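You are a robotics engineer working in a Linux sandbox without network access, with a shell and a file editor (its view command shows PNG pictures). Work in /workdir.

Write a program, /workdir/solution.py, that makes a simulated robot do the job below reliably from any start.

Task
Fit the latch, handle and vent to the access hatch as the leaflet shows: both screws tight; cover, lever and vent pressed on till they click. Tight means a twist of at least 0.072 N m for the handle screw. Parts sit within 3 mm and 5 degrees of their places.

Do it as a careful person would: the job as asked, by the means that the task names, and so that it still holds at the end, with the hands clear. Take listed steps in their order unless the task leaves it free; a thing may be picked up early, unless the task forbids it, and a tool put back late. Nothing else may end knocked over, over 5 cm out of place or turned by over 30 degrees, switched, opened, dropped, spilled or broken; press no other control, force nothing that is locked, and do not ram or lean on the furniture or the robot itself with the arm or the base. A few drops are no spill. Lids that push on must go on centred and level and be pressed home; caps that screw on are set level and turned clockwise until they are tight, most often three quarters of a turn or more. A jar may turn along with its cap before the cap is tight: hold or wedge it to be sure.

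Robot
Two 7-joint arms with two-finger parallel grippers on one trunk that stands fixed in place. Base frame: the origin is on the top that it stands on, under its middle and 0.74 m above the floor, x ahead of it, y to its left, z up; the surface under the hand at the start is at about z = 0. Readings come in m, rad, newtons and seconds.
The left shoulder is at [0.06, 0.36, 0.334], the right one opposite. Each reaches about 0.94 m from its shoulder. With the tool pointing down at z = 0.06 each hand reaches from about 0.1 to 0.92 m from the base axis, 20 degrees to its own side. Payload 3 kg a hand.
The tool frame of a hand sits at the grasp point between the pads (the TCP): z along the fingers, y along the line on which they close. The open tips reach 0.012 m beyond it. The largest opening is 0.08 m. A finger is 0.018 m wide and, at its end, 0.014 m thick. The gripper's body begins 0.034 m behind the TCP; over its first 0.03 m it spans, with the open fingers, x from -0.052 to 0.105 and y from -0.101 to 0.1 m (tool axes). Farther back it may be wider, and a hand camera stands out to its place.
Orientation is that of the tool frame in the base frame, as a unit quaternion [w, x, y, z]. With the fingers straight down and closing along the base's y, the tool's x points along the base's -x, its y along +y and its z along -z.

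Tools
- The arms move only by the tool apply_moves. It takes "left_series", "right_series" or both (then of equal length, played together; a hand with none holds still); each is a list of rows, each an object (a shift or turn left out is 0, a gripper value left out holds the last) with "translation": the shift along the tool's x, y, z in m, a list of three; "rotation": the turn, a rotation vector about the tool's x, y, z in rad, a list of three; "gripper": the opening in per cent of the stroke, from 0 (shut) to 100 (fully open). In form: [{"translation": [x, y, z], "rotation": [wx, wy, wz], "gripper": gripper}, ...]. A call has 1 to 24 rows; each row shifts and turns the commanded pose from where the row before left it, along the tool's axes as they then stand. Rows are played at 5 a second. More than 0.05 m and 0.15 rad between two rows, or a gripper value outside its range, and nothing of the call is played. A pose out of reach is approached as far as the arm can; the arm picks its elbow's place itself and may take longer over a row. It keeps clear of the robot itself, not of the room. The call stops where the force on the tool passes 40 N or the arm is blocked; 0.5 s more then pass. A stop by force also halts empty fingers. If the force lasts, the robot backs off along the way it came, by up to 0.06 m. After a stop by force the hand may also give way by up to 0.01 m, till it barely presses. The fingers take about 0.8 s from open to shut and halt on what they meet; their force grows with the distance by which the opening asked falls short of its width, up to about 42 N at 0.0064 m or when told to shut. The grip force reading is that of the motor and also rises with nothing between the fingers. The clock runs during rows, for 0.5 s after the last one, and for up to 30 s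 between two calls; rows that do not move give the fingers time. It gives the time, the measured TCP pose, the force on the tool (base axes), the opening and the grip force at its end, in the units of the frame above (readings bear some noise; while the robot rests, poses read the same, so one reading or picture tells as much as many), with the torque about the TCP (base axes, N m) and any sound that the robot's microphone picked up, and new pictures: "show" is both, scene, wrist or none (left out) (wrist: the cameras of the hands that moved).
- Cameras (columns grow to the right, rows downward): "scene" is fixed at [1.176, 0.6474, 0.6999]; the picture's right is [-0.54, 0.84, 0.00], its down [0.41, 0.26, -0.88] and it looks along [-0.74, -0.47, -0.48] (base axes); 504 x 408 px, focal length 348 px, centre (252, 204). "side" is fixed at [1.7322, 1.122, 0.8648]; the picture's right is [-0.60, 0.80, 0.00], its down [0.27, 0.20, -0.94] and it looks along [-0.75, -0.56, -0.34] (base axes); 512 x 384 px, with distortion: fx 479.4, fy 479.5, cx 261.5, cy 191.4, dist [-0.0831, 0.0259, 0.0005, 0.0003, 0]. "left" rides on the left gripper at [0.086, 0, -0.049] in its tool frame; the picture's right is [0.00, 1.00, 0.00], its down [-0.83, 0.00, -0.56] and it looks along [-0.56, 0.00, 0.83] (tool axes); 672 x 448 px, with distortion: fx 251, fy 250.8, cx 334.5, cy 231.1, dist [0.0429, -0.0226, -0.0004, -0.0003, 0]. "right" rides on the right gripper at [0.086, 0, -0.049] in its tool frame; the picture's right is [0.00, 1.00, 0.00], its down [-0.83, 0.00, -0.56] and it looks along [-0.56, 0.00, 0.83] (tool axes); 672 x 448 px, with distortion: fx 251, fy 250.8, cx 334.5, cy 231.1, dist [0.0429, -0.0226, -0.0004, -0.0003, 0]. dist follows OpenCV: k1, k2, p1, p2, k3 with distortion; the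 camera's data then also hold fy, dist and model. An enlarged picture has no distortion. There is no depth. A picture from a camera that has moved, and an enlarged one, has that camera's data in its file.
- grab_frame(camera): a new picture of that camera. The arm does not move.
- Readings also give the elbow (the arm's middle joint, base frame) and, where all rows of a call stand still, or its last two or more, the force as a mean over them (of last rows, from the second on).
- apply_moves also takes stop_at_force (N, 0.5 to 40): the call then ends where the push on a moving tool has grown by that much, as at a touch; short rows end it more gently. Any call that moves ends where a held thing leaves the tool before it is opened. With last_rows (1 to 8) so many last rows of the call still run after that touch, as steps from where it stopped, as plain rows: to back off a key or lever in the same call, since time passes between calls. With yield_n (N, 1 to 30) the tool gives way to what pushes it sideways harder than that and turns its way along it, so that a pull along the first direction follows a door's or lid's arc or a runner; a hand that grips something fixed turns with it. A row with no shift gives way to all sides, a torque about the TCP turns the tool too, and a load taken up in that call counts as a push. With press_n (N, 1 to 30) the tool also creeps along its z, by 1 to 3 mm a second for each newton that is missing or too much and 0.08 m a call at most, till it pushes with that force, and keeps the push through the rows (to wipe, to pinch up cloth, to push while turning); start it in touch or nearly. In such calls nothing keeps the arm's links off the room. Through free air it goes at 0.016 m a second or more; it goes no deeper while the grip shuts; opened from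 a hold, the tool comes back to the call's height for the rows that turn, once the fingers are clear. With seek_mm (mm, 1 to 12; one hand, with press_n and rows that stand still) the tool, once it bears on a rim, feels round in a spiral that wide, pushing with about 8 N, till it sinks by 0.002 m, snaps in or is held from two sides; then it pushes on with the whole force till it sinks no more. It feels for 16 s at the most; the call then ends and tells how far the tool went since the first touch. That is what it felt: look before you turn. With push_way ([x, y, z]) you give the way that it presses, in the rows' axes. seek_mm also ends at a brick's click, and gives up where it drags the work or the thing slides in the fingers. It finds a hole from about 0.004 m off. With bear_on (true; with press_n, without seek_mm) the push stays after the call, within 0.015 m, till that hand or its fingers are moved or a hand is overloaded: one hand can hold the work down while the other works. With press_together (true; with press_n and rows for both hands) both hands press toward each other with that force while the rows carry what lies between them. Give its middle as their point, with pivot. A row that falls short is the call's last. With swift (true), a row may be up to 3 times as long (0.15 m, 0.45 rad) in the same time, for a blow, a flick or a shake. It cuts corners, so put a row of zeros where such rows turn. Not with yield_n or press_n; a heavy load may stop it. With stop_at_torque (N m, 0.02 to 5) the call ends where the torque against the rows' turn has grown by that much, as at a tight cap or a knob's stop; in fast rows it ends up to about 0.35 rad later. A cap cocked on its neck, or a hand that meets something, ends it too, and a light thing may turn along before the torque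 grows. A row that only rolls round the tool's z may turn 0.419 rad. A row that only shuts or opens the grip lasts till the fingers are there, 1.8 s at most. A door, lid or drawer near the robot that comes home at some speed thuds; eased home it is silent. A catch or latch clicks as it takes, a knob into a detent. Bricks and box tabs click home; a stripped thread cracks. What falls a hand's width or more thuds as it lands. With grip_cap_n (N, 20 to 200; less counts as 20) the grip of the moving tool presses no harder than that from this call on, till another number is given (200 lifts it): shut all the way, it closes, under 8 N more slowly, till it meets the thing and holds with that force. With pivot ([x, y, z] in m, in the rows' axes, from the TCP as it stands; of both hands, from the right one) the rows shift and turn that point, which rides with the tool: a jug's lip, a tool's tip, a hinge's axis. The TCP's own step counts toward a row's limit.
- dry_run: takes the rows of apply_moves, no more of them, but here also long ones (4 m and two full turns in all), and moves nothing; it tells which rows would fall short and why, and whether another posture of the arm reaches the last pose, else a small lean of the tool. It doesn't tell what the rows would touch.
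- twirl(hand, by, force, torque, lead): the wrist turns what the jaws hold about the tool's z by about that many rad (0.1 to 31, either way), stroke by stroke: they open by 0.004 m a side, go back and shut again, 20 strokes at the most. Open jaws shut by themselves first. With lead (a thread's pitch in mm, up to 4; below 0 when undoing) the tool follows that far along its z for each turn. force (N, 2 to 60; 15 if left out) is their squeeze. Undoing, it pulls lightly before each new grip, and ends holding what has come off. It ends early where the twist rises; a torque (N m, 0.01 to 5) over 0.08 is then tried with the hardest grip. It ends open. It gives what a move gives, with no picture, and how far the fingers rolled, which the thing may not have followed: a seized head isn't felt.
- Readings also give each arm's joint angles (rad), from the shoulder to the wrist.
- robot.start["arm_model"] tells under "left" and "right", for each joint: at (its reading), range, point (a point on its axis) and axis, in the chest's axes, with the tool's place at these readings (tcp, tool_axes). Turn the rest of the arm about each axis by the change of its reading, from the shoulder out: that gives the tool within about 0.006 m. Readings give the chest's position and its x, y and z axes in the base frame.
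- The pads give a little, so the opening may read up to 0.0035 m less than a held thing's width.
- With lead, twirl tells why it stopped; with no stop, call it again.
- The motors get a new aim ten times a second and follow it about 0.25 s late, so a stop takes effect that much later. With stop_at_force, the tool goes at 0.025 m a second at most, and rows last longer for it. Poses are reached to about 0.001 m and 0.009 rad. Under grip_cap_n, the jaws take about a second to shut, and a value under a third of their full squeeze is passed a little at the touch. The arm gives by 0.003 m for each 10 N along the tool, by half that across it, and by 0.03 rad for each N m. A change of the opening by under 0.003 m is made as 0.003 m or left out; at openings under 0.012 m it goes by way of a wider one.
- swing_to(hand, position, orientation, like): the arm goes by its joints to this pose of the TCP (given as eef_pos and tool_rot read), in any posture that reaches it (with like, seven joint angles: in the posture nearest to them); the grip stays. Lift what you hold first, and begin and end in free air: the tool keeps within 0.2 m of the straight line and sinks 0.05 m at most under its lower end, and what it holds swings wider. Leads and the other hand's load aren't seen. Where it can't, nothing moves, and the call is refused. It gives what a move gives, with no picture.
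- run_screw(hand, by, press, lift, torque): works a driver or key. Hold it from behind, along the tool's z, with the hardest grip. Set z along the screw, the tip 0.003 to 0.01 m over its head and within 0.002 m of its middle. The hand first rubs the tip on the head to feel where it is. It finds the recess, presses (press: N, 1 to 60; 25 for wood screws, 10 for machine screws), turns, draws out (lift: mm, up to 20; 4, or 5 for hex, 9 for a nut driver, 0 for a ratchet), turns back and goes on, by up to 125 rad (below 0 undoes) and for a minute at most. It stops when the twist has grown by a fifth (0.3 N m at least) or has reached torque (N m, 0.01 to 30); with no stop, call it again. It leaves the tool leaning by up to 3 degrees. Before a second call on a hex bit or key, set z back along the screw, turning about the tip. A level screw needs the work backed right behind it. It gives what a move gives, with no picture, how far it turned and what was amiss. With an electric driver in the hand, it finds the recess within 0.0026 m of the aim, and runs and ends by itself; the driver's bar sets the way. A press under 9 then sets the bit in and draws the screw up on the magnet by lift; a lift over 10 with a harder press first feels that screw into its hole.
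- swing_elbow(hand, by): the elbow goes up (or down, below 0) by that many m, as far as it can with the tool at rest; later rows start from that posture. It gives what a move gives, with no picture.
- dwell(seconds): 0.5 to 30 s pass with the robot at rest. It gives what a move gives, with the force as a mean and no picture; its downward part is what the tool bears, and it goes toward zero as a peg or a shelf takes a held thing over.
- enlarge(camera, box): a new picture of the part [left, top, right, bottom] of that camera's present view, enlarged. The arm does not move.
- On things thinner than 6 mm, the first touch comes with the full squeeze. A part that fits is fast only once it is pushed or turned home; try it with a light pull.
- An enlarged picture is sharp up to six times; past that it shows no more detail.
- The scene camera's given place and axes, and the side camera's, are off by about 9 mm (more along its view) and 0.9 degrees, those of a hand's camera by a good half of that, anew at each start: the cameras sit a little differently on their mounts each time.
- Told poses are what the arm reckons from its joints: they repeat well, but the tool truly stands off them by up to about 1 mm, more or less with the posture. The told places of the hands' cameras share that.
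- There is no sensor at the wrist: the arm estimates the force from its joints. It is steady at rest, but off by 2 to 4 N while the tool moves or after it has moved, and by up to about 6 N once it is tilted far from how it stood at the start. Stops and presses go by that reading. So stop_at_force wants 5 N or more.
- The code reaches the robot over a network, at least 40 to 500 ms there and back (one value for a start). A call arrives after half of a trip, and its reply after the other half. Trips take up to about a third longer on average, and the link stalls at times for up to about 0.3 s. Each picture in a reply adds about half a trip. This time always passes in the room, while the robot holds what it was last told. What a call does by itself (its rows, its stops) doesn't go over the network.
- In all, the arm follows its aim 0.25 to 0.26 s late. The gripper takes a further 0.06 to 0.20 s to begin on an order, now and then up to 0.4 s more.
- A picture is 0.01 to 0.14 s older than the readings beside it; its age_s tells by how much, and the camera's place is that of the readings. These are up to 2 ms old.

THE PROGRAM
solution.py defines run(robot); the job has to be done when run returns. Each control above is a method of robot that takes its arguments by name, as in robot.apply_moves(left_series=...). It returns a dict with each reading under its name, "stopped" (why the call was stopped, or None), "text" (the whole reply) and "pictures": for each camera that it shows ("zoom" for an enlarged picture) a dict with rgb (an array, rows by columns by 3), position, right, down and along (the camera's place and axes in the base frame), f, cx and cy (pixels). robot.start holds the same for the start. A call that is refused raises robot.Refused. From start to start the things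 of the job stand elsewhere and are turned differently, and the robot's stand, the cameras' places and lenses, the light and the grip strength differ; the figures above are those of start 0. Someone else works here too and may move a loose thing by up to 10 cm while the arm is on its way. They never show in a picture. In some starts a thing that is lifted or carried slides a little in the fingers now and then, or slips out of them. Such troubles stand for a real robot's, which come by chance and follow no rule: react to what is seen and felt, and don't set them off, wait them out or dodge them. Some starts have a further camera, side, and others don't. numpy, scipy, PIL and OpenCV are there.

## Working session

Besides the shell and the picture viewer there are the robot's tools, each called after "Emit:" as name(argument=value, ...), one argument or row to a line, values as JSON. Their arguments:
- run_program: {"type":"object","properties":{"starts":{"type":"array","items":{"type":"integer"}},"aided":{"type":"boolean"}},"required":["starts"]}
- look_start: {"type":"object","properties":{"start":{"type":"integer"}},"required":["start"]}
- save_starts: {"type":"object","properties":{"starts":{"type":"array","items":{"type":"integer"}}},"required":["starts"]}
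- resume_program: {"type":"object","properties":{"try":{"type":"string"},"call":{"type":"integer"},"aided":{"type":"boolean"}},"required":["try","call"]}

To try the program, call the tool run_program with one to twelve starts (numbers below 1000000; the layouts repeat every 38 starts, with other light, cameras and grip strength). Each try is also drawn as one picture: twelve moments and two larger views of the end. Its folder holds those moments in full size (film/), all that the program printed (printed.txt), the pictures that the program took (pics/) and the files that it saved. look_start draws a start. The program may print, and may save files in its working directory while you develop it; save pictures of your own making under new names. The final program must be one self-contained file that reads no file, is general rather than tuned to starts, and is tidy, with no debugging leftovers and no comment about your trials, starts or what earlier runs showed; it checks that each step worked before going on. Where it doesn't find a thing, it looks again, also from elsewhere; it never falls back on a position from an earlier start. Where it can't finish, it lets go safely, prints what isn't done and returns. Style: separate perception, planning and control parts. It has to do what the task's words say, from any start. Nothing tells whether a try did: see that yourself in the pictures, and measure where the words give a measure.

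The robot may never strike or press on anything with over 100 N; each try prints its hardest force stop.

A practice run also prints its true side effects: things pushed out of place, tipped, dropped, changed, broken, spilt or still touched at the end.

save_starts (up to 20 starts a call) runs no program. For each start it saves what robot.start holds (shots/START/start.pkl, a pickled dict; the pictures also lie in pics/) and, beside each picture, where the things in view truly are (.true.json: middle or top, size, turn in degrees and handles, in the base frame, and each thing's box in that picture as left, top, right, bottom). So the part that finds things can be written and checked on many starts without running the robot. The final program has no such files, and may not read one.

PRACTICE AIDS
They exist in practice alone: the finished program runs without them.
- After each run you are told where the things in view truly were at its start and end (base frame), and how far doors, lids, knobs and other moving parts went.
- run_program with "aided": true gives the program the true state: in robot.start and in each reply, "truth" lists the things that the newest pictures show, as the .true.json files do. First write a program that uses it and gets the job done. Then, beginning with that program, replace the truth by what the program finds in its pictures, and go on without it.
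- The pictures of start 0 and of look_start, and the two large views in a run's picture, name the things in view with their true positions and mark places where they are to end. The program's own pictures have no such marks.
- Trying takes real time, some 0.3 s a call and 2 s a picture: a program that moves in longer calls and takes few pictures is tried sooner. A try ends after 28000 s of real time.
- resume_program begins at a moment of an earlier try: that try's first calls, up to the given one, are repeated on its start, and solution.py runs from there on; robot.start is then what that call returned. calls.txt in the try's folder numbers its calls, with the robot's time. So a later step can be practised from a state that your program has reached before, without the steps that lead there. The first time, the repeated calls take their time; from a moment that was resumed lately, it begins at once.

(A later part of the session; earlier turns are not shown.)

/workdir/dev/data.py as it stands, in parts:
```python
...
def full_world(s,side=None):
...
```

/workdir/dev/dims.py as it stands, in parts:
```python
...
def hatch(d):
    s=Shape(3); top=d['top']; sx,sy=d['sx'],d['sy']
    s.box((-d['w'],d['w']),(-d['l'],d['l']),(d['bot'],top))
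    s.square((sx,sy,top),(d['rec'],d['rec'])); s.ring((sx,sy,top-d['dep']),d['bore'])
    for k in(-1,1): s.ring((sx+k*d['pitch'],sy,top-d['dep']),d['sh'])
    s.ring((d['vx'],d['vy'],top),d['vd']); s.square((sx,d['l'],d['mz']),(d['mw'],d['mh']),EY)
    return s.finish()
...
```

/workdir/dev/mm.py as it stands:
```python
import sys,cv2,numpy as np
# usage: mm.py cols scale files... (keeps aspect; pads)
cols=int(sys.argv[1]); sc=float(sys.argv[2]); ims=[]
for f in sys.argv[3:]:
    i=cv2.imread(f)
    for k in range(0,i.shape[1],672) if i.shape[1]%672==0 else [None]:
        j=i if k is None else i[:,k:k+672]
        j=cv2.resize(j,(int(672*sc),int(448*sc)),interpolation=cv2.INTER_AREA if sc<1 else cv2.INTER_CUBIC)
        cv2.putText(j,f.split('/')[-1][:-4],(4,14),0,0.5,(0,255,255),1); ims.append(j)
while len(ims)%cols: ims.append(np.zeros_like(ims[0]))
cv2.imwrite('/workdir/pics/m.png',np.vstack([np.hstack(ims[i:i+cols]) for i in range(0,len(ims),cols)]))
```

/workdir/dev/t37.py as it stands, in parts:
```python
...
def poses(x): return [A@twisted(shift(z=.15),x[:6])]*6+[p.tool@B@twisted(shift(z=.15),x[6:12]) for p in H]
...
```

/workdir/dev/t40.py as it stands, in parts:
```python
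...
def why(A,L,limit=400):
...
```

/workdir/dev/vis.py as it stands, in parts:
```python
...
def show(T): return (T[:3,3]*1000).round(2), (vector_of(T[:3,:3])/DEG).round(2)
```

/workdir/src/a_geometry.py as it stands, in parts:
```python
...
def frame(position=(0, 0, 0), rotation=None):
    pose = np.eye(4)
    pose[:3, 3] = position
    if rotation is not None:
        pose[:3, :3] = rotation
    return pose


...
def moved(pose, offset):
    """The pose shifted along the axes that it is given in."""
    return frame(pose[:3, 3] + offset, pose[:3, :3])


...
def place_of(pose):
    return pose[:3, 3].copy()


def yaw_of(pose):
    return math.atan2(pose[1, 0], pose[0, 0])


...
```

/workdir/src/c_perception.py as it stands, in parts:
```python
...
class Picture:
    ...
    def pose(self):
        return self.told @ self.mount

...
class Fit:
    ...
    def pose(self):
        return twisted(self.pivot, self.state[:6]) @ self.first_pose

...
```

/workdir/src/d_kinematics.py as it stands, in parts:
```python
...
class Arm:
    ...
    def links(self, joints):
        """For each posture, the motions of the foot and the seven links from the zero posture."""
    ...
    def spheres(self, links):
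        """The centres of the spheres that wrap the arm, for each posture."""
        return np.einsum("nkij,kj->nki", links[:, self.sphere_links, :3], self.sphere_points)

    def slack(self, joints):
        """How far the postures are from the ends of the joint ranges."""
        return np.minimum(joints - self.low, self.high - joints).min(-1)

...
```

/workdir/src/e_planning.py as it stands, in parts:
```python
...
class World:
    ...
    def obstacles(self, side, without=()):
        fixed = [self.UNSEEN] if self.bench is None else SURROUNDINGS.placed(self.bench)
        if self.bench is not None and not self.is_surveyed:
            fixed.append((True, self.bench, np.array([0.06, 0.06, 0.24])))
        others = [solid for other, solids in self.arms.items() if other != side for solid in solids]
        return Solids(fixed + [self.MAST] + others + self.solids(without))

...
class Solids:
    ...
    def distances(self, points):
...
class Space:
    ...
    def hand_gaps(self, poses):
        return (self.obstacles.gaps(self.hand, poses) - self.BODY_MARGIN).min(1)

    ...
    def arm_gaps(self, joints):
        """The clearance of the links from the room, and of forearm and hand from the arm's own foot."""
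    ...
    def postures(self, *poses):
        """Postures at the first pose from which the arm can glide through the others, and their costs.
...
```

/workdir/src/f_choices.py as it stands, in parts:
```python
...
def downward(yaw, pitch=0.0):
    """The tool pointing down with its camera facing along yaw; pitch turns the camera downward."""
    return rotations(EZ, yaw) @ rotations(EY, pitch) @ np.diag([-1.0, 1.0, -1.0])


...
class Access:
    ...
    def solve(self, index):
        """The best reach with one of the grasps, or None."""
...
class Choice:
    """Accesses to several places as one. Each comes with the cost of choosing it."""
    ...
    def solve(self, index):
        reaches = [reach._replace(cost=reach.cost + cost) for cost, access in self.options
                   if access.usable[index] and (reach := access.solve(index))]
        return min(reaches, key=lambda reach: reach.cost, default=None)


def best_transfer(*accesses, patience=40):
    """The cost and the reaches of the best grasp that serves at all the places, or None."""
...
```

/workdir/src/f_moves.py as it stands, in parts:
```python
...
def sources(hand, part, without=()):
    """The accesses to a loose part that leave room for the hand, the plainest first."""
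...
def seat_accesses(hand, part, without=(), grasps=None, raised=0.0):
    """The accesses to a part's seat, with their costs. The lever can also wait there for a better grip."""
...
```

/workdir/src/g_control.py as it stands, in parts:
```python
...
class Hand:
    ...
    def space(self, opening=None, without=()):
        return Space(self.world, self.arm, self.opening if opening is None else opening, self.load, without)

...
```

```bash
cd /workdir; cat src/g_control.py; cat dev/data.py
```

```text
# ======================================================================================
# Control: one arm with its gripper and camera
# ======================================================================================

class Hand:
    FULL_OPENING = 0.08
    CAMERA_AXES = axes_from((-0.5623, 0, 0.8269), (-0.8269, 0, -0.5623))

    def __init__(self, robot, side, world):
        self.robot, self.side, self.world = robot, side, world
        self.arm = Arm(robot.start, side)
        self.load = None
        self.read(robot.start)
        self.aim = self.pose
        first = robot.start["pictures"][side]
        self.lens = Picture(first)
        self.told_mount = frame(apply(inverse(self.pose), first["position"]), self.CAMERA_AXES)
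        self.mount = np.eye(4)

    def read(self, reply):
        w, x, y, z = reply[f"{self.side}_tool_rot"]
        self.pose = frame(reply[f"{self.side}_eef_pos"], Rotation.from_quat([x, y, z, w]).as_matrix())
        self.joints = np.array(reply[f"{self.side}_joint angles"])
        self.opening = reply[f"{self.side}_finger_gap"]
        self.force = np.array(reply[f"{self.side}_wrist_force"])
        self.world.sounds += reply.get("heard") or ""
        centres = self.arm.spheres(self.arm.links(self.joints[None]))[0]
        self.world.arms[self.side] = ([(True, frame(c), np.full(3, r + 0.02)) for c, r in zip(centres, self.arm.radii)]
                                      + [(False, self.pose @ shift(0.025, 0, -0.08), np.array([0.11, 0.13, 0.12]))])
        return reply

    def space(self, opening=None, without=()):
        return Space(self.world, self.arm, self.opening if opening is None else opening, self.load, without)

    def go(self, pose, *onward, posture=None, without=()):
        """Swings through free air to the pose, in a posture from which it can glide through the onward ones."""
        if posture is None:
            posture = self.space(without=without).best_posture(self.joints, pose, *onward)[0]
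        route = None if posture is None else self.space().route(self.joints, posture)
        if route is None:
            raise Unreachable("there is no free way for the arm")
        for joints in route[:-1]:
            self.swing(self.arm.forward(joints), joints)
        self.swing(pose, route[-1])

    def go_to_any(self, options):
        """Goes to the start of the first of the options (cost, poses, posture) that it can get to."""
        for _, poses, posture in options:
            with contextlib.suppress(Unreachable):
                self.go(poses[0], posture=posture)
                return poses
        raise Unreachable("the arm can't reach the place")

    def swing(self, pose, joints, halvings=1):
        """Goes by the joints. A swing that is refused is split, and in the end made along straight lines."""
        x, y, z, w = Rotation.from_matrix(pose[:3, :3]).as_quat()
        try:
            self.settle(pose, self.read(self.robot.swing_to(hand=self.side, position=pose[:3, 3].tolist(),
                                                            orientation=[w, x, y, z], like=joints.tolist())))
        except self.robot.Refused:
            between = np.linspace(self.joints, joints, 7)[1:-1]
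            if halvings:
                self.swing(self.arm.forward(between[2]), between[2], halvings - 1)
                self.swing(pose, joints, halvings - 1)
            else:
                self.glide(*map(self.arm.forward, between), pose, step=20 * MM)
        if self.aim is not pose and difference(self.aim, pose)[0] > 0.1 * MM:
            raise Unreachable("the arm did not get to where it was sent")

    def settle(self, wanted, reply):
        """Keeps track of the pose that the motors aim at, and of whether the load is still there."""
        distance, angle = difference(self.pose, wanted)
        give = 8 * MM + 0.4 * MM * np.linalg.norm(self.force)
        self.aim = self.pose if reply["stopped"] or distance > give or angle > 0.1 else wanted
        if self.load is not None and (self.opening < 1 * MM or "left the" in (reply["stopped"] or "")):
            name, self.load = self.load[0].name, None
            raise Trouble(f"the {name} slipped out of the fingers")

    def play(self, rows, **options):
        return self.read(self.robot.apply_moves(**{f"{self.side}_series": rows}, **options))

    def glide(self, *poses, step=15 * MM, **options):
        """Moves along straight lines through the poses, by at most a step per row. Tells how far short it ended."""
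        path = [self.aim]
        for pose in poses:
            distance, angle = difference(path[-1], pose)
            count = max(1, math.ceil(max(distance / step, angle / min(8 * step, 0.14))))
            path += [blend(path[-1], pose, (i + 1) / count) for i in range(count)]
        for first in range(0, len(path) - 1, 24):
            part = path[first:first + 25]
            steps = [inverse(a) @ b for a, b in zip(part, part[1:])]
            reply = self.play([{"translation": s[:3, 3].tolist(), "rotation": vector_of(s[:3, :3]).tolist()}
                               for s in steps], **options)
            self.settle(part[-1], reply)
            if self.aim is not part[-1]:
                break
        return difference(self.pose, poses[-1])[0]

    def feel_along(self, *poses, force=8, step=4 * MM):
        """Glides till it meets something. A stop that does not come again at the same place was no touch."""
        poses, before = list(poses), np.inf
        while True:
            short = self.glide(poses[0], step=step, stop_at_force=force)
            if short < 1.5 * MM and len(poses) > 1:
                poses, before = poses[1:], np.inf
            elif short < 1.5 * MM or before - short < 2 * MM:
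                return difference(self.pose, poses[-1])[0]
            else:
                before = short
                self.glide(blend(self.pose, poses[0], -3 * MM / short))

    def get_clear(self):
        """Lifts the hand into free air."""
        lifted = self.space().lifted(self.aim)
        if lifted is not None and difference(lifted, self.aim)[0] > 1 * MM:
            self.glide(lifted, step=8 * MM)

    def set_opening(self, opening):
        if abs(opening - self.opening) > 1.5 * MM:
            self.play([{"gripper": float(np.clip(100 * opening / self.FULL_OPENING, 0, 100))}])

    def open_wide(self, *places):
        """Takes the empty fingers out of the camera's view, if there is room for that here and at the places."""
        has_room = self.load is None and self.space(self.FULL_OPENING).gaps([self.pose, *places]).min() > 8 * MM
        if has_room:
            self.set_opening(self.FULL_OPENING)
        return has_room

    def grip(self, force):
        self.play([{"gripper": 0}], grip_cap_n=force)

    def zoom(self, points, margin=0.0, is_of_load=False):
        """An enlarged picture of the part of the view that holds the points."""
        pixels, depth = self.lens.project(np.array(points), self.pose @ self.told_mount @ self.mount)
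        low, high = np.clip([pixels.min(0), pixels.max(0)], 0, self.lens.size)
        half = (high - low) / 2 + margin * self.lens.focal / depth.min()
        half = self.lens.size / 2 * np.clip((2 * half / self.lens.size).max(), 1 / 6, 1)
        middle = np.clip((low + high) / 2, half, self.lens.size - half)
        reply = self.robot.enlarge(camera=self.side, box=[*(middle - half).tolist(), *(middle + half).tolist()])
        picture = Picture(reply["pictures"]["zoom"], self.mount)
        self.pose = picture.told @ inverse(self.told_mount)
        picture.in_the_way = hand_shape(self.opening).placed(self.pose)[:9]
        if self.load is not None and not is_of_load:
            picture.in_the_way += self.load[0].shape.placed(self.pose @ self.load[1])
        return picture

    def wide_picture(self):
        return Picture(self.robot.grab_frame(camera=self.side)["pictures"][self.side])
from lay import *
def dirs():
    out={}
    for f in sorted(glob.glob('/workdir/runs/*/data.pkl')):
        d=os.path.dirname(f); out[int(d.split('start')[1])%38]=d
    return out
KEYS='hatch driver latch spindle cassette plate screw0 screw1 cover lever vent'.split()
def load_data(d,mount=True):
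    D=load(d+'/data.pkl'); z=sorted(glob.glob(d+'/pics/*_zoom.json')); D['m']=m=D['mount'].copy() if mount else np.eye(4)
    rd=lambda f:dict(json.load(open(f)),rgb=cv2.imread(f[:-4]+'png')[...,::-1])
    P=D['P']=collections.defaultdict(list)
    for (tag,n,side,tool,op),f in zip([p for p in D['pics'] if p[0]!='wide'],z):
        p=Picture(rd(f),m); p.tool=tool; p.in_the_way=hand_shape(op).placed(tool)[:9]; P[tag].append(p)
    for side in('left','right'):
        f=sorted(glob.glob(d+f'/pics/*_{side}.json'))[-1]; P['wide'].append(Picture(rd(f)))
    D['by']={t['name']:t for t in D['truth']}
    return D
def cal_data(s):
    d=dirs()[s]; D=load_data(d,False); c=load(d+'/cal.pkl'); D['m'][:]=c['mount']; D['dir']=d
    w=D['w']=World(); w.bench=c['bench']; w.things=[Thing('hatch',HATCH,c['hatch']),Thing('driver',DRIVER,w.bench@DRIVER_IN_HOLDER)]
    return D
def set_hand(h,P):
    q=h.space().best_posture(h.joints,P)[0]; x,y,z,ww=Rotation.from_matrix(P[:3,:3]).as_quat(); k=h.side
    h.read({k+'_tool_rot':[ww,x,y,z],k+'_eef_pos':P[:3,3],k+'_joint angles':q,k+'_finger_gap':.08,k+'_wrist_force':[0,0,0]})
def full_world(s,side=None):
    d=dirs()[s]; c=load(d+'/cal.pkl'); F=load(d+'/found.pkl')
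    class R: start=load(f'/workdir/shots/{s}/start.pkl')
    w=World(); H={k:Hand(R,k,w) for k in('left','right')}; w.bench=c['bench']
    T=dict(zip(KEYS,w.things)); T['hatch'].pose=c['hatch']; T['driver'].pose=w.bench@DRIVER_IN_HOLDER; T['spindle'].pose=w.bench@SPINDLE_IN_HOLDER
    for n,p in F.items(): T[n].pose=p
    main=side or('left' if abs(yaw_of(w.bench))<.3 else 'right'); o=H['right' if main=='left' else 'left']
    set_hand(o,plan_rest(o)); return w,H[main],T
```

```bash
cd /workdir/dev; export OMP_NUM_THREADS=1; cat > t41.py <<'E'
from t40 import *
w,L,T=full_world(21); w.is_surveyed=True
p=w.parts[0]; p.pose=w.hatch.pose@p.seat.home; p.fitted=True
sp=T['spindle']; seat=Choice(seat_accesses(L,sp)); print('open',bool(best_transfer(seat)))
for A in itertools.islice(sources(L,sp),3):
    G=A.grasps
    ok=[i for i in np.nonzero(A.usable)[0] if A.solve(i)]
    print('usable',A.usable.sum(),'ok',len(ok),'both usable',(A.usable&seat.usable).sum(),'both ok',sum(1 for i in ok if seat.usable[i] and seat.solve(i)))
    print([ (i,round(np.degrees(np.arccos(-A.solve(i).tool[2,2])))) for i in ok][:40])
    print(best_transfer(A) is not None, best_transfer(A,seat) is not None, best_transfer(A,seat,patience=200) is not None)
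    print(why(A,L))
E
python3 t41.py
```

```text
open True
usable 1050 ok 40 both usable 374 both ok 0
[(np.int64(1078), 7), (np.int64(1079), 7), (np.int64(1080), 7), (np.int64(1081), 7), (np.int64(1082), 7), (np.int64(1083), 7), (np.int64(1084), 7), (np.int64(1085), 7), (np.int64(1086), 7), (np.int64(1087), 7), (np.int64(1340), 7), (np.int64(1341), 7), (np.int64(1342), 7), (np.int64(1343), 7), (np.int64(1344), 7), (np.int64(1345), 7), (np.int64(1346), 7), (np.int64(1347), 7), (np.int64(1348), 7), (np.int64(1349), 7), (np.int64(1361), 7), (np.int64(1362), 7), (np.int64(1363), 7), (np.int64(1364), 7), (np.int64(1365), 7), (np.int64(1366), 7), (np.int64(1367), 7), (np.int64(1368), 7), (np.int64(1369), 7), (np.int64(1370), 7), (np.int64(1623), 7), (np.int64(1624), 7), (np.int64(1625), 7), (np.int64(1626), 7), (np.int64(1627), 7), (np.int64(1628), 7), (np.int64(1629), 7), (np.int64(1630), 7), (np.int64(1631), 7), (np.int64(1632), 7)]
False False False
({'chain1000': 44, 'chain1010': 2, 'chain1100': 44, 'ok': 40, 'chain0000': 54, 'chain1110': 20, 'chain1111': 2, 'armgap': 190, 'noout': 4}, {'armgap': np.float64(-0.0002718587509866269)})
usable 1050 ok 40 both usable 374 both ok 0
[(np.int64(1078), 7), (np.int64(1079), 7), (np.int64(1080), 7), (np.int64(1081), 7), (np.int64(1082), 7), (np.int64(1083), 7), (np.int64(1084), 7), (np.int64(1085), 7), (np.int64(1086), 7), (np.int64(1087), 7), (np.int64(1340), 7), (np.int64(1341), 7), (np.int64(1342), 7), (np.int64(1343), 7), (np.int64(1344), 7), (np.int64(1345), 7), (np.int64(1346), 7), (np.int64(1347), 7), (np.int64(1348), 7), (np.int64(1349), 7), (np.int64(1361), 7), (np.int64(1362), 7), (np.int64(1363), 7), (np.int64(1364), 7), (np.int64(1365), 7), (np.int64(1366), 7), (np.int64(1367), 7), (np.int64(1368), 7), (np.int64(1369),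 7), (np.int64(1370), 7), (np.int64(1623), 7), (np.int64(1624), 7), (np.int64(1625), 7), (np.int64(1626), 7), (np.int64(1627), 7), (np.int64(1628), 7), (np.int64(1629), 7), (np.int64(1630), 7), (np.int64(1631), 7), (np.int64(1632), 7)]
False False False
({'chain1000': 44, 'chain1010': 2, 'chain1100': 44, 'ok': 40, 'chain0000': 54, 'chain1110': 20, 'chain1111': 2, 'armgap': 190, 'noout': 4}, {'armgap': np.float64(-0.0002718587509866269)})
usable 1042 ok 10 both usable 374 both ok 2
[(np.int64(411), 7), (np.int64(433), 7), (np.int64(844), 7), (np.int64(1087), 7), (np.int64(1106), 7), (np.int64(1349), 7), (np.int64(1370), 7), (np.int64(1609), 7), (np.int64(1632), 7), (np.int64(1871), 7)]
False False True
({'chain1000': 132, 'chain1100': 94, 'ok': 10, 'chain0101': 16, 'chain0100': 40, 'chain1101': 8, 'chain0000': 38, 'chain1110': 20, 'armgap': 42}, {'armgap': np.float64(-0.00015605763561917646)})
```

```bash
cd /workdir/dev; export OMP_NUM_THREADS=1; cat > t41.py <<'E'
from t40 import *
def detail(space,J):
    arm=space.arm; links=arm.links(J); centres,tools=arm.spheres(links),links[:,7]@arm.tool
    moving,lower,outer=arm.sphere_links>=2,arm.sphere_links<=2,arm.sphere_links>=5
    D=space.obstacles.distances(centres[:,moving])-arm.radii[moving,None]
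    own=(np.linalg.norm(centres[:,outer,None]-centres[:,None,arm.sphere_links<=1],axis=-1)-arm.radii[outer,None]-arm.radii[arm.sphere_links<=1])
    in_tool=(centres[:,lower]-tools[:,None,:3,3])@tools[:,:3,:3]; hand=space.hand.distances(in_tool).min(-1)-arm.radii[lower]
    g=space.arm_gaps(J); i=np.argmax(g); s,o=np.unravel_index(np.argmin(D[i]),D[i].shape)
    return 'gap %.0f room %.0f (sphere %d obst %d at %s) own %.0f hand %.0f'%(g[i]/MM,D[i].min()/MM,s,o,(space.obstacles.poses[o,:3,3]*1000).round(),own[i].min()/MM,hand[i].min()/MM), J[i].round(2)
if __name__=='__main__':
  for n in (21,3):
    w,L,T=full_world(n); w.is_surveyed=True
    print(n,'bench',show(w.bench),'shoulder',L.arm.shoulder.round(3),'spindle',show(T['spindle'].pose))
    sp=T['spindle']; e=L.space(0.016,[sp]); top=place_of(sp.pose)+EZ*.027
    for lean in (0,15,30):
      for yaw in range(0,360,45):
        t=frame(top,downward(yaw*DEG+yaw_of(w.bench),lean*DEG)); J=L.arm.postures(t); J=J[L.arm.slack(J)>0.1]
        print(lean,yaw,'handgap %.0f'%(e.hand_gaps([t])[0]/MM),len(J),*(detail(e,J) if len(J) else ()))
E
python3 t41.py
```

```text
21 bench (array([242.55,  89.92,   0.  ]), array([ 0., -0., -0.])) shoulder [0.06  0.36  0.334] spindle (array([210.55, 211.22,  40.  ]), array([ 0., -0., -0.]))
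0 0 handgap -6 39 gap 22 room 30 (sphere 13 obst 40 at [243.  90. 173.]) own 33 hand 31 [-1.68 -0.21  2.2   2.84 -2.35 -0.24 -3.38]
0 45 handgap -5 50 gap 15 room 25 (sphere 13 obst 40 at [243.  90. 173.]) own 39 hand 23 [ 1.43  0.21 -0.89  2.83 -2.4  -0.24 -2.54]
0 90 handgap -5 50 gap 22 room 31 (sphere 13 obst 40 at [243.  90. 173.]) own 31 hand 30 [ 1.47  0.21 -0.95  2.85 -2.35 -0.24 -1.82]
0 135 handgap 14 50 gap 23 room 32 (sphere 13 obst 40 at [243.  90. 173.]) own 31 hand 73 [-1.66 -0.21  2.19  2.85 -2.34 -0.24 -1.04]
0 180 handgap -6 46 gap 22 room 32 (sphere 13 obst 40 at [243.  90. 173.]) own 30 hand 31 [-1.66 -0.21  2.18  2.85 -2.34 -0.24 -0.26]
0 225 handgap -5 39 gap 15 room 27 (sphere 13 obst 40 at [243.  90. 173.]) own 37 hand 23 [ 1.44  0.21 -0.91  2.84 -2.38 -0.24  0.58]
0 270 handgap 28 49 gap 21 room 33 (sphere 13 obst 40 at [243.  90. 173.]) own 29 hand 30 [-1.65 -0.21  2.17  2.85 -2.33 -0.24  1.3 ]
0 315 handgap 28 27 gap 6 room 45 (sphere 13 obst 40 at [243.  90. 173.]) own 14 hand 23 [-1.57 -0.23  2.07  2.87 -2.22 -0.25  1.96]
15 0 handgap -9 8 gap 33 room 41 (sphere 13 obst 40 at [243.  90. 173.]) own 115 hand 56 [ 0.85  0.34 -0.37  2.66 -2.58 -0.47 -3.2 ]
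15 45 handgap 15 53 gap 15 room 89 (sphere 15 obst 40 at [243.  90. 173.]) own 83 hand 23 [ 0.12  0.25  0.16  2.79 -2.44 -0.29 -2.78]
15 90 handgap 17 28 gap -6 room 33 (sphere 13 obst 40 at [243.  90. 173.]) own 2 hand 3 [-0.66  0.23  1.35  2.89  2.73 -0.04 -0.5 ]
15 135 handgap 28 0
15 180 handgap -6 24 gap -7 room 1 (sphere 13 obst 40 at [243.  90. 173.]) own 1 hand 4 [ 2.22  0.23 -1.33  2.89 -2.76 -0.04  0.52]
15 225 handgap -23 47 gap -4 room 4 (sphere 12 obst 4 at [-30.   0. 500.]) own 8 hand 22 [-2.51 -0.28 -2.43  2.91  1.93 -0.44 -2.96]
15 270 handgap 6 11 gap -43 room -35 (sphere 13 obst 40 at [243.  90. 173.]) own 96 hand 55 [-1.32 -0.51  2.13  2.66 -2.56 -0.47  1.84]
15 315 handgap -7 0
30 0 handgap -15 18 gap -14 room 60 (sphere 15 obst 40 at [243.  90. 173.]) own -6 hand 72 [-1.47  1.61  1.25  2.88 -1.37  1.6   1.42]
30 45 handgap 28 25 gap 15 room 107 (sphere 12 obst 30 at [331. 293.  26.]) own 98 hand 23 [-0.07  0.43  0.15  2.73 -2.35 -0.47 -3.08]
30 90 handgap 28 8 gap -23 room 76 (sphere 13 obst 40 at [243.  90. 173.]) own -10 hand -15 [-1.08  0.51  1.37  2.93  2.71  0.03 -0.92]
30 135 handgap 28 0
30 180 handgap 9 2 gap -38 room -30 (sphere 10 obst 4 at [-30.   0. 500.]) own -11 hand -15 [ 2.65  0.51 -1.36  2.93 -2.74  0.04  0.94]
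30 225 handgap -27 26 gap -71 room -63 (sphere 5 obst 4 at [-30.   0. 500.]) own 95 hand 23 [ 1.64  0.43 -0.15  2.74  2.34 -0.46 -3.2 ]
30 270 handgap -39 14 gap -42 room -34 (sphere 15 obst 40 at [243.  90. 173.]) own -8 hand 71 [ 2.27 -1.24 -1.72  2.88 -1.42  1.7   0.4 ]
30 315 handgap -39 50 gap -23 room -15 (sphere 15 obst 40 at [243.  90. 173.]) own 14 hand 75 [-0.67 -0.53  1.72  2.89  0.77  0.94 -0.56]
3 bench (array([243.35,  90.18,   0.  ]), array([ 0.  , -0.  , -0.05])) shoulder [0.06  0.36  0.334] spindle (array([211.45, 211.5 ,  40.  ]), array([ 0.  , -0.  , -0.05]))
0 0 handgap -6 39 gap 22 room 30 (sphere 13 obst 40 at [243.  90. 173.]) own 34 hand 32 [-1.68 -0.21  2.2   2.84 -2.36 -0.24 -3.38]
0 45 handgap -5 49 gap 15 room 26 (sphere 13 obst 40 at [243.  90. 173.]) own 40 hand 23 [ 1.43  0.21 -0.89  2.83 -2.4  -0.24 -2.54]
0 90 handgap -5 49 gap 23 room 31 (sphere 13 obst 40 at [243.  90. 173.]) own 32 hand 31 [ 1.47  0.21 -0.95  2.84 -2.35 -0.24 -1.82]
0 135 handgap 14 49 gap 24 room 32 (sphere 13 obst 40 at [243.  90. 173.]) own 32 hand 74 [ 1.47  0.21 -0.96  2.84 -2.35 -0.24 -1.04]
0 180 handgap -6 45 gap 23 room 32 (sphere 13 obst 40 at [243.  90. 173.]) own 31 hand 32 [ 1.48  0.21 -0.96  2.85 -2.34 -0.24 -0.26]
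0 225 handgap -5 37 gap 15 room 27 (sphere 13 obst 40 at [243.  90. 173.]) own 38 hand 23 [ 1.44  0.21 -0.91  2.84 -2.39 -0.24  0.58]
0 270 handgap 28 53 gap 22 room 33 (sphere 13 obst 40 at [243.  90. 173.]) own 30 hand 31 [ 1.48  0.22 -0.97  2.85 -2.33 -0.25  1.3 ]
0 315 handgap 28 29 gap 7 room 45 (sphere 13 obst 40 at [243.  90. 173.]) own 15 hand 24 [ 1.57  0.23 -1.08  2.87 -2.23 -0.26  1.96]
15 0 handgap -9 8 gap 34 room 42 (sphere 13 obst 40 at [243.  90. 173.]) own 116 hand 57 [ 0.84  0.34 -0.37  2.65 -2.59 -0.47 -3.2 ]
15 45 handgap 15 53 gap 15 room 89 (sphere 15 obst 40 at [243.  90. 173.]) own 34 hand 23 [ 0.68  0.25 -0.46  2.87 -2.07 -0.38 -3.2 ]
15 90 handgap 17 30 gap -6 room 33 (sphere 13 obst 40 at [243.  90. 173.]) own 2 hand 4 [-0.66  0.23  1.35  2.89  2.73 -0.04 -0.5 ]
15 135 handgap 28 0
15 180 handgap -6 28 gap -7 room 1 (sphere 13 obst 40 at [243.  90. 173.]) own 1 hand 4 [-0.93 -0.23  1.81  2.88 -2.76 -0.04  0.52]
15 225 handgap -23 47 gap -4 room 4 (sphere 12 obst 4 at [-30.   0. 500.]) own 7 hand 23 [ 0.6   0.28  0.73  2.91  1.93 -0.44 -2.96]
15 270 handgap 6 11 gap -43 room -35 (sphere 13 obst 40 at [243.  90. 173.]) own 97 hand 55 [-1.33 -0.51  2.13  2.66 -2.57 -0.47  1.84]
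15 315 handgap -7 0
30 0 handgap -15 20 gap -13 room 60 (sphere 15 obst 40 at [243.  90. 173.]) own -5 hand 73 [-1.47  1.63  1.25  2.88 -1.38  1.62  1.42]
30 45 handgap 28 25 gap 15 room 107 (sphere 12 obst 30 at [332. 293.  26.]) own 99 hand 23 [-0.07  0.43  0.14  2.73 -2.35 -0.47 -3.08]
30 90 handgap 28 8 gap -22 room 135 (sphere 12 obst 30 at [332. 293.  26.]) own -12 hand -14 [ 1.95 -0.64 -2.18  2.93 -2.7   0.03 -2.3 ]
30 135 handgap 28 0
30 180 handgap 9 2 gap -38 room -30 (sphere 10 obst 4 at [-30.   0. 500.]) own -12 hand -14 [-0.5  -0.51  1.78  2.93 -2.74  0.04  0.94]
30 225 handgap -27 26 gap -70 room -62 (sphere 5 obst 4 at [-30.   0. 500.]) own 95 hand 23 [ 1.64  0.43 -0.15  2.74  2.33 -0.46 -3.2 ]
30 270 handgap -39 14 gap -42 room -34 (sphere 15 obst 40 at [243.  90. 173.]) own -10 hand 71 [ 2.31 -0.92 -1.69  2.89 -1.29  1.41  0.34]
30 315 handgap -39 52 gap -23 room -15 (sphere 15 obst 40 at [243.  90. 173.]) own 15 hand 76 [ 2.03 -1.55 -1.79  2.81 -1.35  1.8   0.94]
```

```bash
cd /workdir/dev; export OMP_NUM_THREADS=1; cat > t42.py <<'E'
from t41 import *
for n in range(38):
    w,L,T=full_world(n); w.is_surveyed=True; d=w.driver
    print(n,L.side,(place_of(w.bench)*1000).round()[:2],round(yaw_of(w.bench)/DEG),'hatch',(place_of(w.hatch.pose)*1000).round()[:2],round(yaw_of(w.hatch.pose)/DEG),end=' | ')
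    e=L.space(0.062,[d]); top=place_of(d.pose)+EZ*.195
    for yaw in (0,180,90,270):
        t=frame(top,downward(yaw*DEG+yaw_of(w.bench))); J=L.arm.postures(t); J=J[L.arm.slack(J)>0.1]
        print(yaw,'%.0f'%(e.arm_gaps(J).max()/MM) if len(J) else None,len(e.postures(moved(t,EZ*.05),t,moved(t,EZ*.1))[0]),end='; ')
        if n in (6,8,16) and len(J): print(detail(e,J))
    print()
E
python3 t42.py
```

```text
0 left [292.  90.] 0 hatch [500. 121.] -1 | 0 78 33; 180 75 32; 90 76 20; 270 77 35; 
1 left [294.  91.] 0 hatch [511.  88.] -7 | 0 79 35; 180 76 32; 90 77 20; 270 77 35; 
2 left [293. 140.] 0 hatch [514. 134.] -173 | 0 80 30; 180 80 31; 90 47 18; 270 81 31; 
3 left [243.  90.] 0 hatch [468.  80.] -171 | 0 56 31; 180 57 29; 90 56 24; 270 57 29; 
4 left [343.  90.] 0 hatch [577. 136.] 3 | 0 107 38; 180 107 38; 90 89 20; 270 108 38; 
5 left [342.  90.] 0 hatch [559. 112.] 1 | 0 107 38; 180 106 38; 90 88 20; 270 107 38; 
6 right [ 340. -284.] -45 hatch [ 537. -447.] -49 | 0 -9 0; ('gap -9 room 10 (sphere 3 obst 1 at [ 208. -750.  175.]) own -1 hand 62', array([ 1.26, -1.23, -1.18,  2.93, -1.12,  1.32,  1.84]))
180 -16 0; ('gap -16 room -8 (sphere 3 obst 1 at [ 208. -750.  175.]) own -2 hand 60', array([ 1.29, -1.28, -1.2 ,  2.92, -1.15,  1.37, -1.28]))
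90 -9 0; ('gap -9 room 1 (sphere 3 obst 1 at [ 208. -750.  175.]) own -1 hand 83', array([ 1.27, -1.25, -1.19,  2.93, -1.13,  1.34,  0.28]))
270 -7 0; ('gap -7 room 32 (sphere 2 obst 1 at [ 208. -750.  175.]) own 1 hand 109', array([ 1.23, -1.16, -1.15,  2.94, -1.08,  1.25, -2.9 ]))

7 left [292.  90.] 0 hatch [530. 108.] 0 | 0 79 33; 180 75 32; 90 76 20; 270 77 35; 
8 right [ 343. -286.] -45 hatch [ 527. -444.] -43 | 0 -3 0; ('gap -3 room 47 (sphere 1 obst 1 at [ 211. -752.  175.]) own 5 hand 66', array([ 1.2 , -1.1 , -1.12,  2.93, -1.04,  1.2 ,  1.78]))
180 -5 0; ('gap -5 room 37 (sphere 2 obst 1 at [ 211. -752.  175.]) own 3 hand 65', array([ 1.22, -1.14, -1.15,  2.93, -1.07,  1.24, -1.34]))
90 -4 0; ('gap -4 room 43 (sphere 1 obst 1 at [ 211. -752.  175.]) own 4 hand 88', array([ 1.21, -1.12, -1.14,  2.93, -1.06,  1.22,  0.22]))
270 -5 0; ('gap -5 room 29 (sphere 3 obst 1 at [ 211. -752.  175.]) own 3 hand 110', array([ 1.24, -1.17, -1.16,  2.93, -1.09,  1.26, -2.9 ]))

9 left [293.  90.] 0 hatch [559.  82.] -6 | 0 79 33; 180 76 32; 90 76 20; 270 77 35; 
10 left [293. 140.] 0 hatch [528. 180.] -3 | 0 81 30; 180 80 29; 90 47 18; 270 81 30; 
11 left [293.  90.] 0 hatch [528. 115.] 0 | 0 79 33; 180 75 32; 90 76 20; 270 77 35; 
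12 left [293.  90.] 0 hatch [518. 109.] -3 | 0 78 35; 180 76 32; 90 77 20; 270 77 35; 
13 left [343.  90.] 0 hatch [600. 129.] 2 | 0 107 38; 180 107 38; 90 89 20; 270 108 38; 
14 left [293.  90.] 0 hatch [528. 115.] 0 | 0 79 33; 180 75 32; 90 76 20; 270 77 35; 
15 left [293.  90.] 0 hatch [549.  87.] -168 | 0 79 33; 180 76 32; 90 76 20; 270 77 35; 
16 right [ 340. -355.] -45 hatch [ 524. -504.] -45 | 0 -103 0; ('gap -103 room -95 (sphere 4 obst 4 at [-30.   0. 500.]) own -12 hand 69', array([ 2.08,  1.52, -1.89,  2.94,  1.25,  1.59, -0.08]))
180 -53 0; ('gap -53 room -45 (sphere 3 obst 1 at [ 208. -821.  175.]) own -12 hand 54', array([ 1.09, -1.52, -1.25,  2.94, -1.25,  1.59, -1.46]))
90 None 0; 270 -56 0; ('gap -56 room -48 (sphere 3 obst 1 at [ 208. -821.  175.]) own -12 hand 72', array([ 1.11, -1.56, -1.26,  2.93, -1.26,  1.63, -3.02]))

17 left [293.  90.] 0 hatch [528. 115.] 0 | 0 79 33; 180 76 32; 90 76 20; 270 77 35; 
18 left [293. 140.] 0 hatch [528. 166.] 0 | 0 81 30; 180 80 29; 90 47 18; 270 80 30; 
19 left [293.  91.] 0 hatch [522. 110.] 2 | 0 78 35; 180 76 32; 90 77 20; 270 76 33; 
20 left [293. 141.] 0 hatch [527. 102.] -79 | 0 81 30; 180 79 29; 90 47 18; 270 80 30; 
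21 left [243.  90.] 0 hatch [483. 113.] -3 | 0 55 30; 180 57 29; 90 56 24; 270 56 29; 
22 left [293. 140.] 0 hatch [550. 158.] -2 | 0 81 29; 180 80 30; 90 47 18; 270 81 30; 
23 left [293.  91.] 0 hatch [507.  80.] -170 | 0 78 35; 180 76 32; 90 77 20; 270 76 35; 
24 left [293.  91.] 0 hatch [544. 110.] 2 | 0 78 34; 180 75 32; 90 76 20; 270 76 35; 
25 left [293.  90.] 0 hatch [528. 115.] 0 | 0 79 33; 180 76 32; 90 76 20; 270 77 35; 
26 left [293.  90.] 0 hatch [549. 114.] 1 | 0 79 33; 180 76 32; 90 76 20; 270 77 35; 
27 left [293.  90.] 0 hatch [548. 128.] 0 | 0 78 33; 180 75 32; 90 76 20; 270 77 35; 
28 left [294.  90.] 0 hatch [554. 123.] -3 | 0 78 35; 180 76 32; 90 77 20; 270 76 32; 
29 left [293.  90.] 0 hatch [528. 115.] 0 | 0 79 33; 180 76 32; 90 76 20; 270 77 35; 
30 left [293.  89.] 0 hatch [509.  85.] -4 | 0 79 33; 180 76 32; 90 76 20; 270 77 35; 
31 left [293.  90.] 0 hatch [528. 114.] 0 | 0 79 34; 180 75 32; 90 76 20; 270 77 35; 
32 left [293.  90.] 0 hatch [528. 115.] 0 | 0 78 33; 180 75 32; 90 76 20; 270 77 35; 
33 left [293.  89.] 0 hatch [545. 116.] -1 | 0 78 33; 180 76 32; 90 76 20; 270 78 35; 
34 left [293.  89.] 0 hatch [545. 108.] -1 | 0 79 33; 180 76 32; 90 76 20; 270 77 35; 
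35 left [292.  90.] 0 hatch [517. 106.] 2 | 0 78 33; 180 75 32; 90 76 20; 270 77 35; 
36 left [343.  90.] 0 hatch [593. 120.] -2 | 0 106 38; 180 107 38; 90 89 20; 270 107 38; 
37 left [292. 140.] 0 hatch [527. 165.] 0 | 0 76 28; 180 79 29; 90 47 18; 270 80 29; 
```

```bash
cd /workdir/dev; ls ../shots/16/pics | head; python3 mm.py 2 1.5 ../shots/16/pics/*scene.png ../shots/6/pics/*scene.png $(ls ../shots/16/pics/*side.png ../shots/6/pics/*side.png ../shots/8/pics/*side.png 2>/dev/null); python3 -c "
from data import *
w,L,T=full_world(16); print(L.arm.low,L.arm.high); print(L.arm.points.round(3)); print(L.arm.tool.round(3))"
```

```text
000_left.json
000_left.png
000_left.true.json
000_right.json
000_right.png
000_right.true.json
000_scene.json
000_scene.png
000_scene.true.json
000_side.json
[-2.8623 -1.7279 -2.8623  0.1047 -2.8623 -0.576  -3.6477] [2.8623 1.7279 2.8623 3.0369 2.8623 3.1241 2.0769]
[[ 0.06  -0.36   0.334]
 [ 0.06  -0.36   0.334]
 [ 0.06  -0.36   0.65 ]
 [ 0.143 -0.36   0.65 ]
 [ 0.06  -0.36   1.034]
 [ 0.06  -0.36   1.034]
 [-0.028 -0.36   1.141]]
[[ 1.    -0.     0.    -0.028]
 [ 0.     1.    -0.    -0.36 ]
 [-0.     0.     1.     1.241]
 [ 0.     0.     0.     1.   ]]
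```

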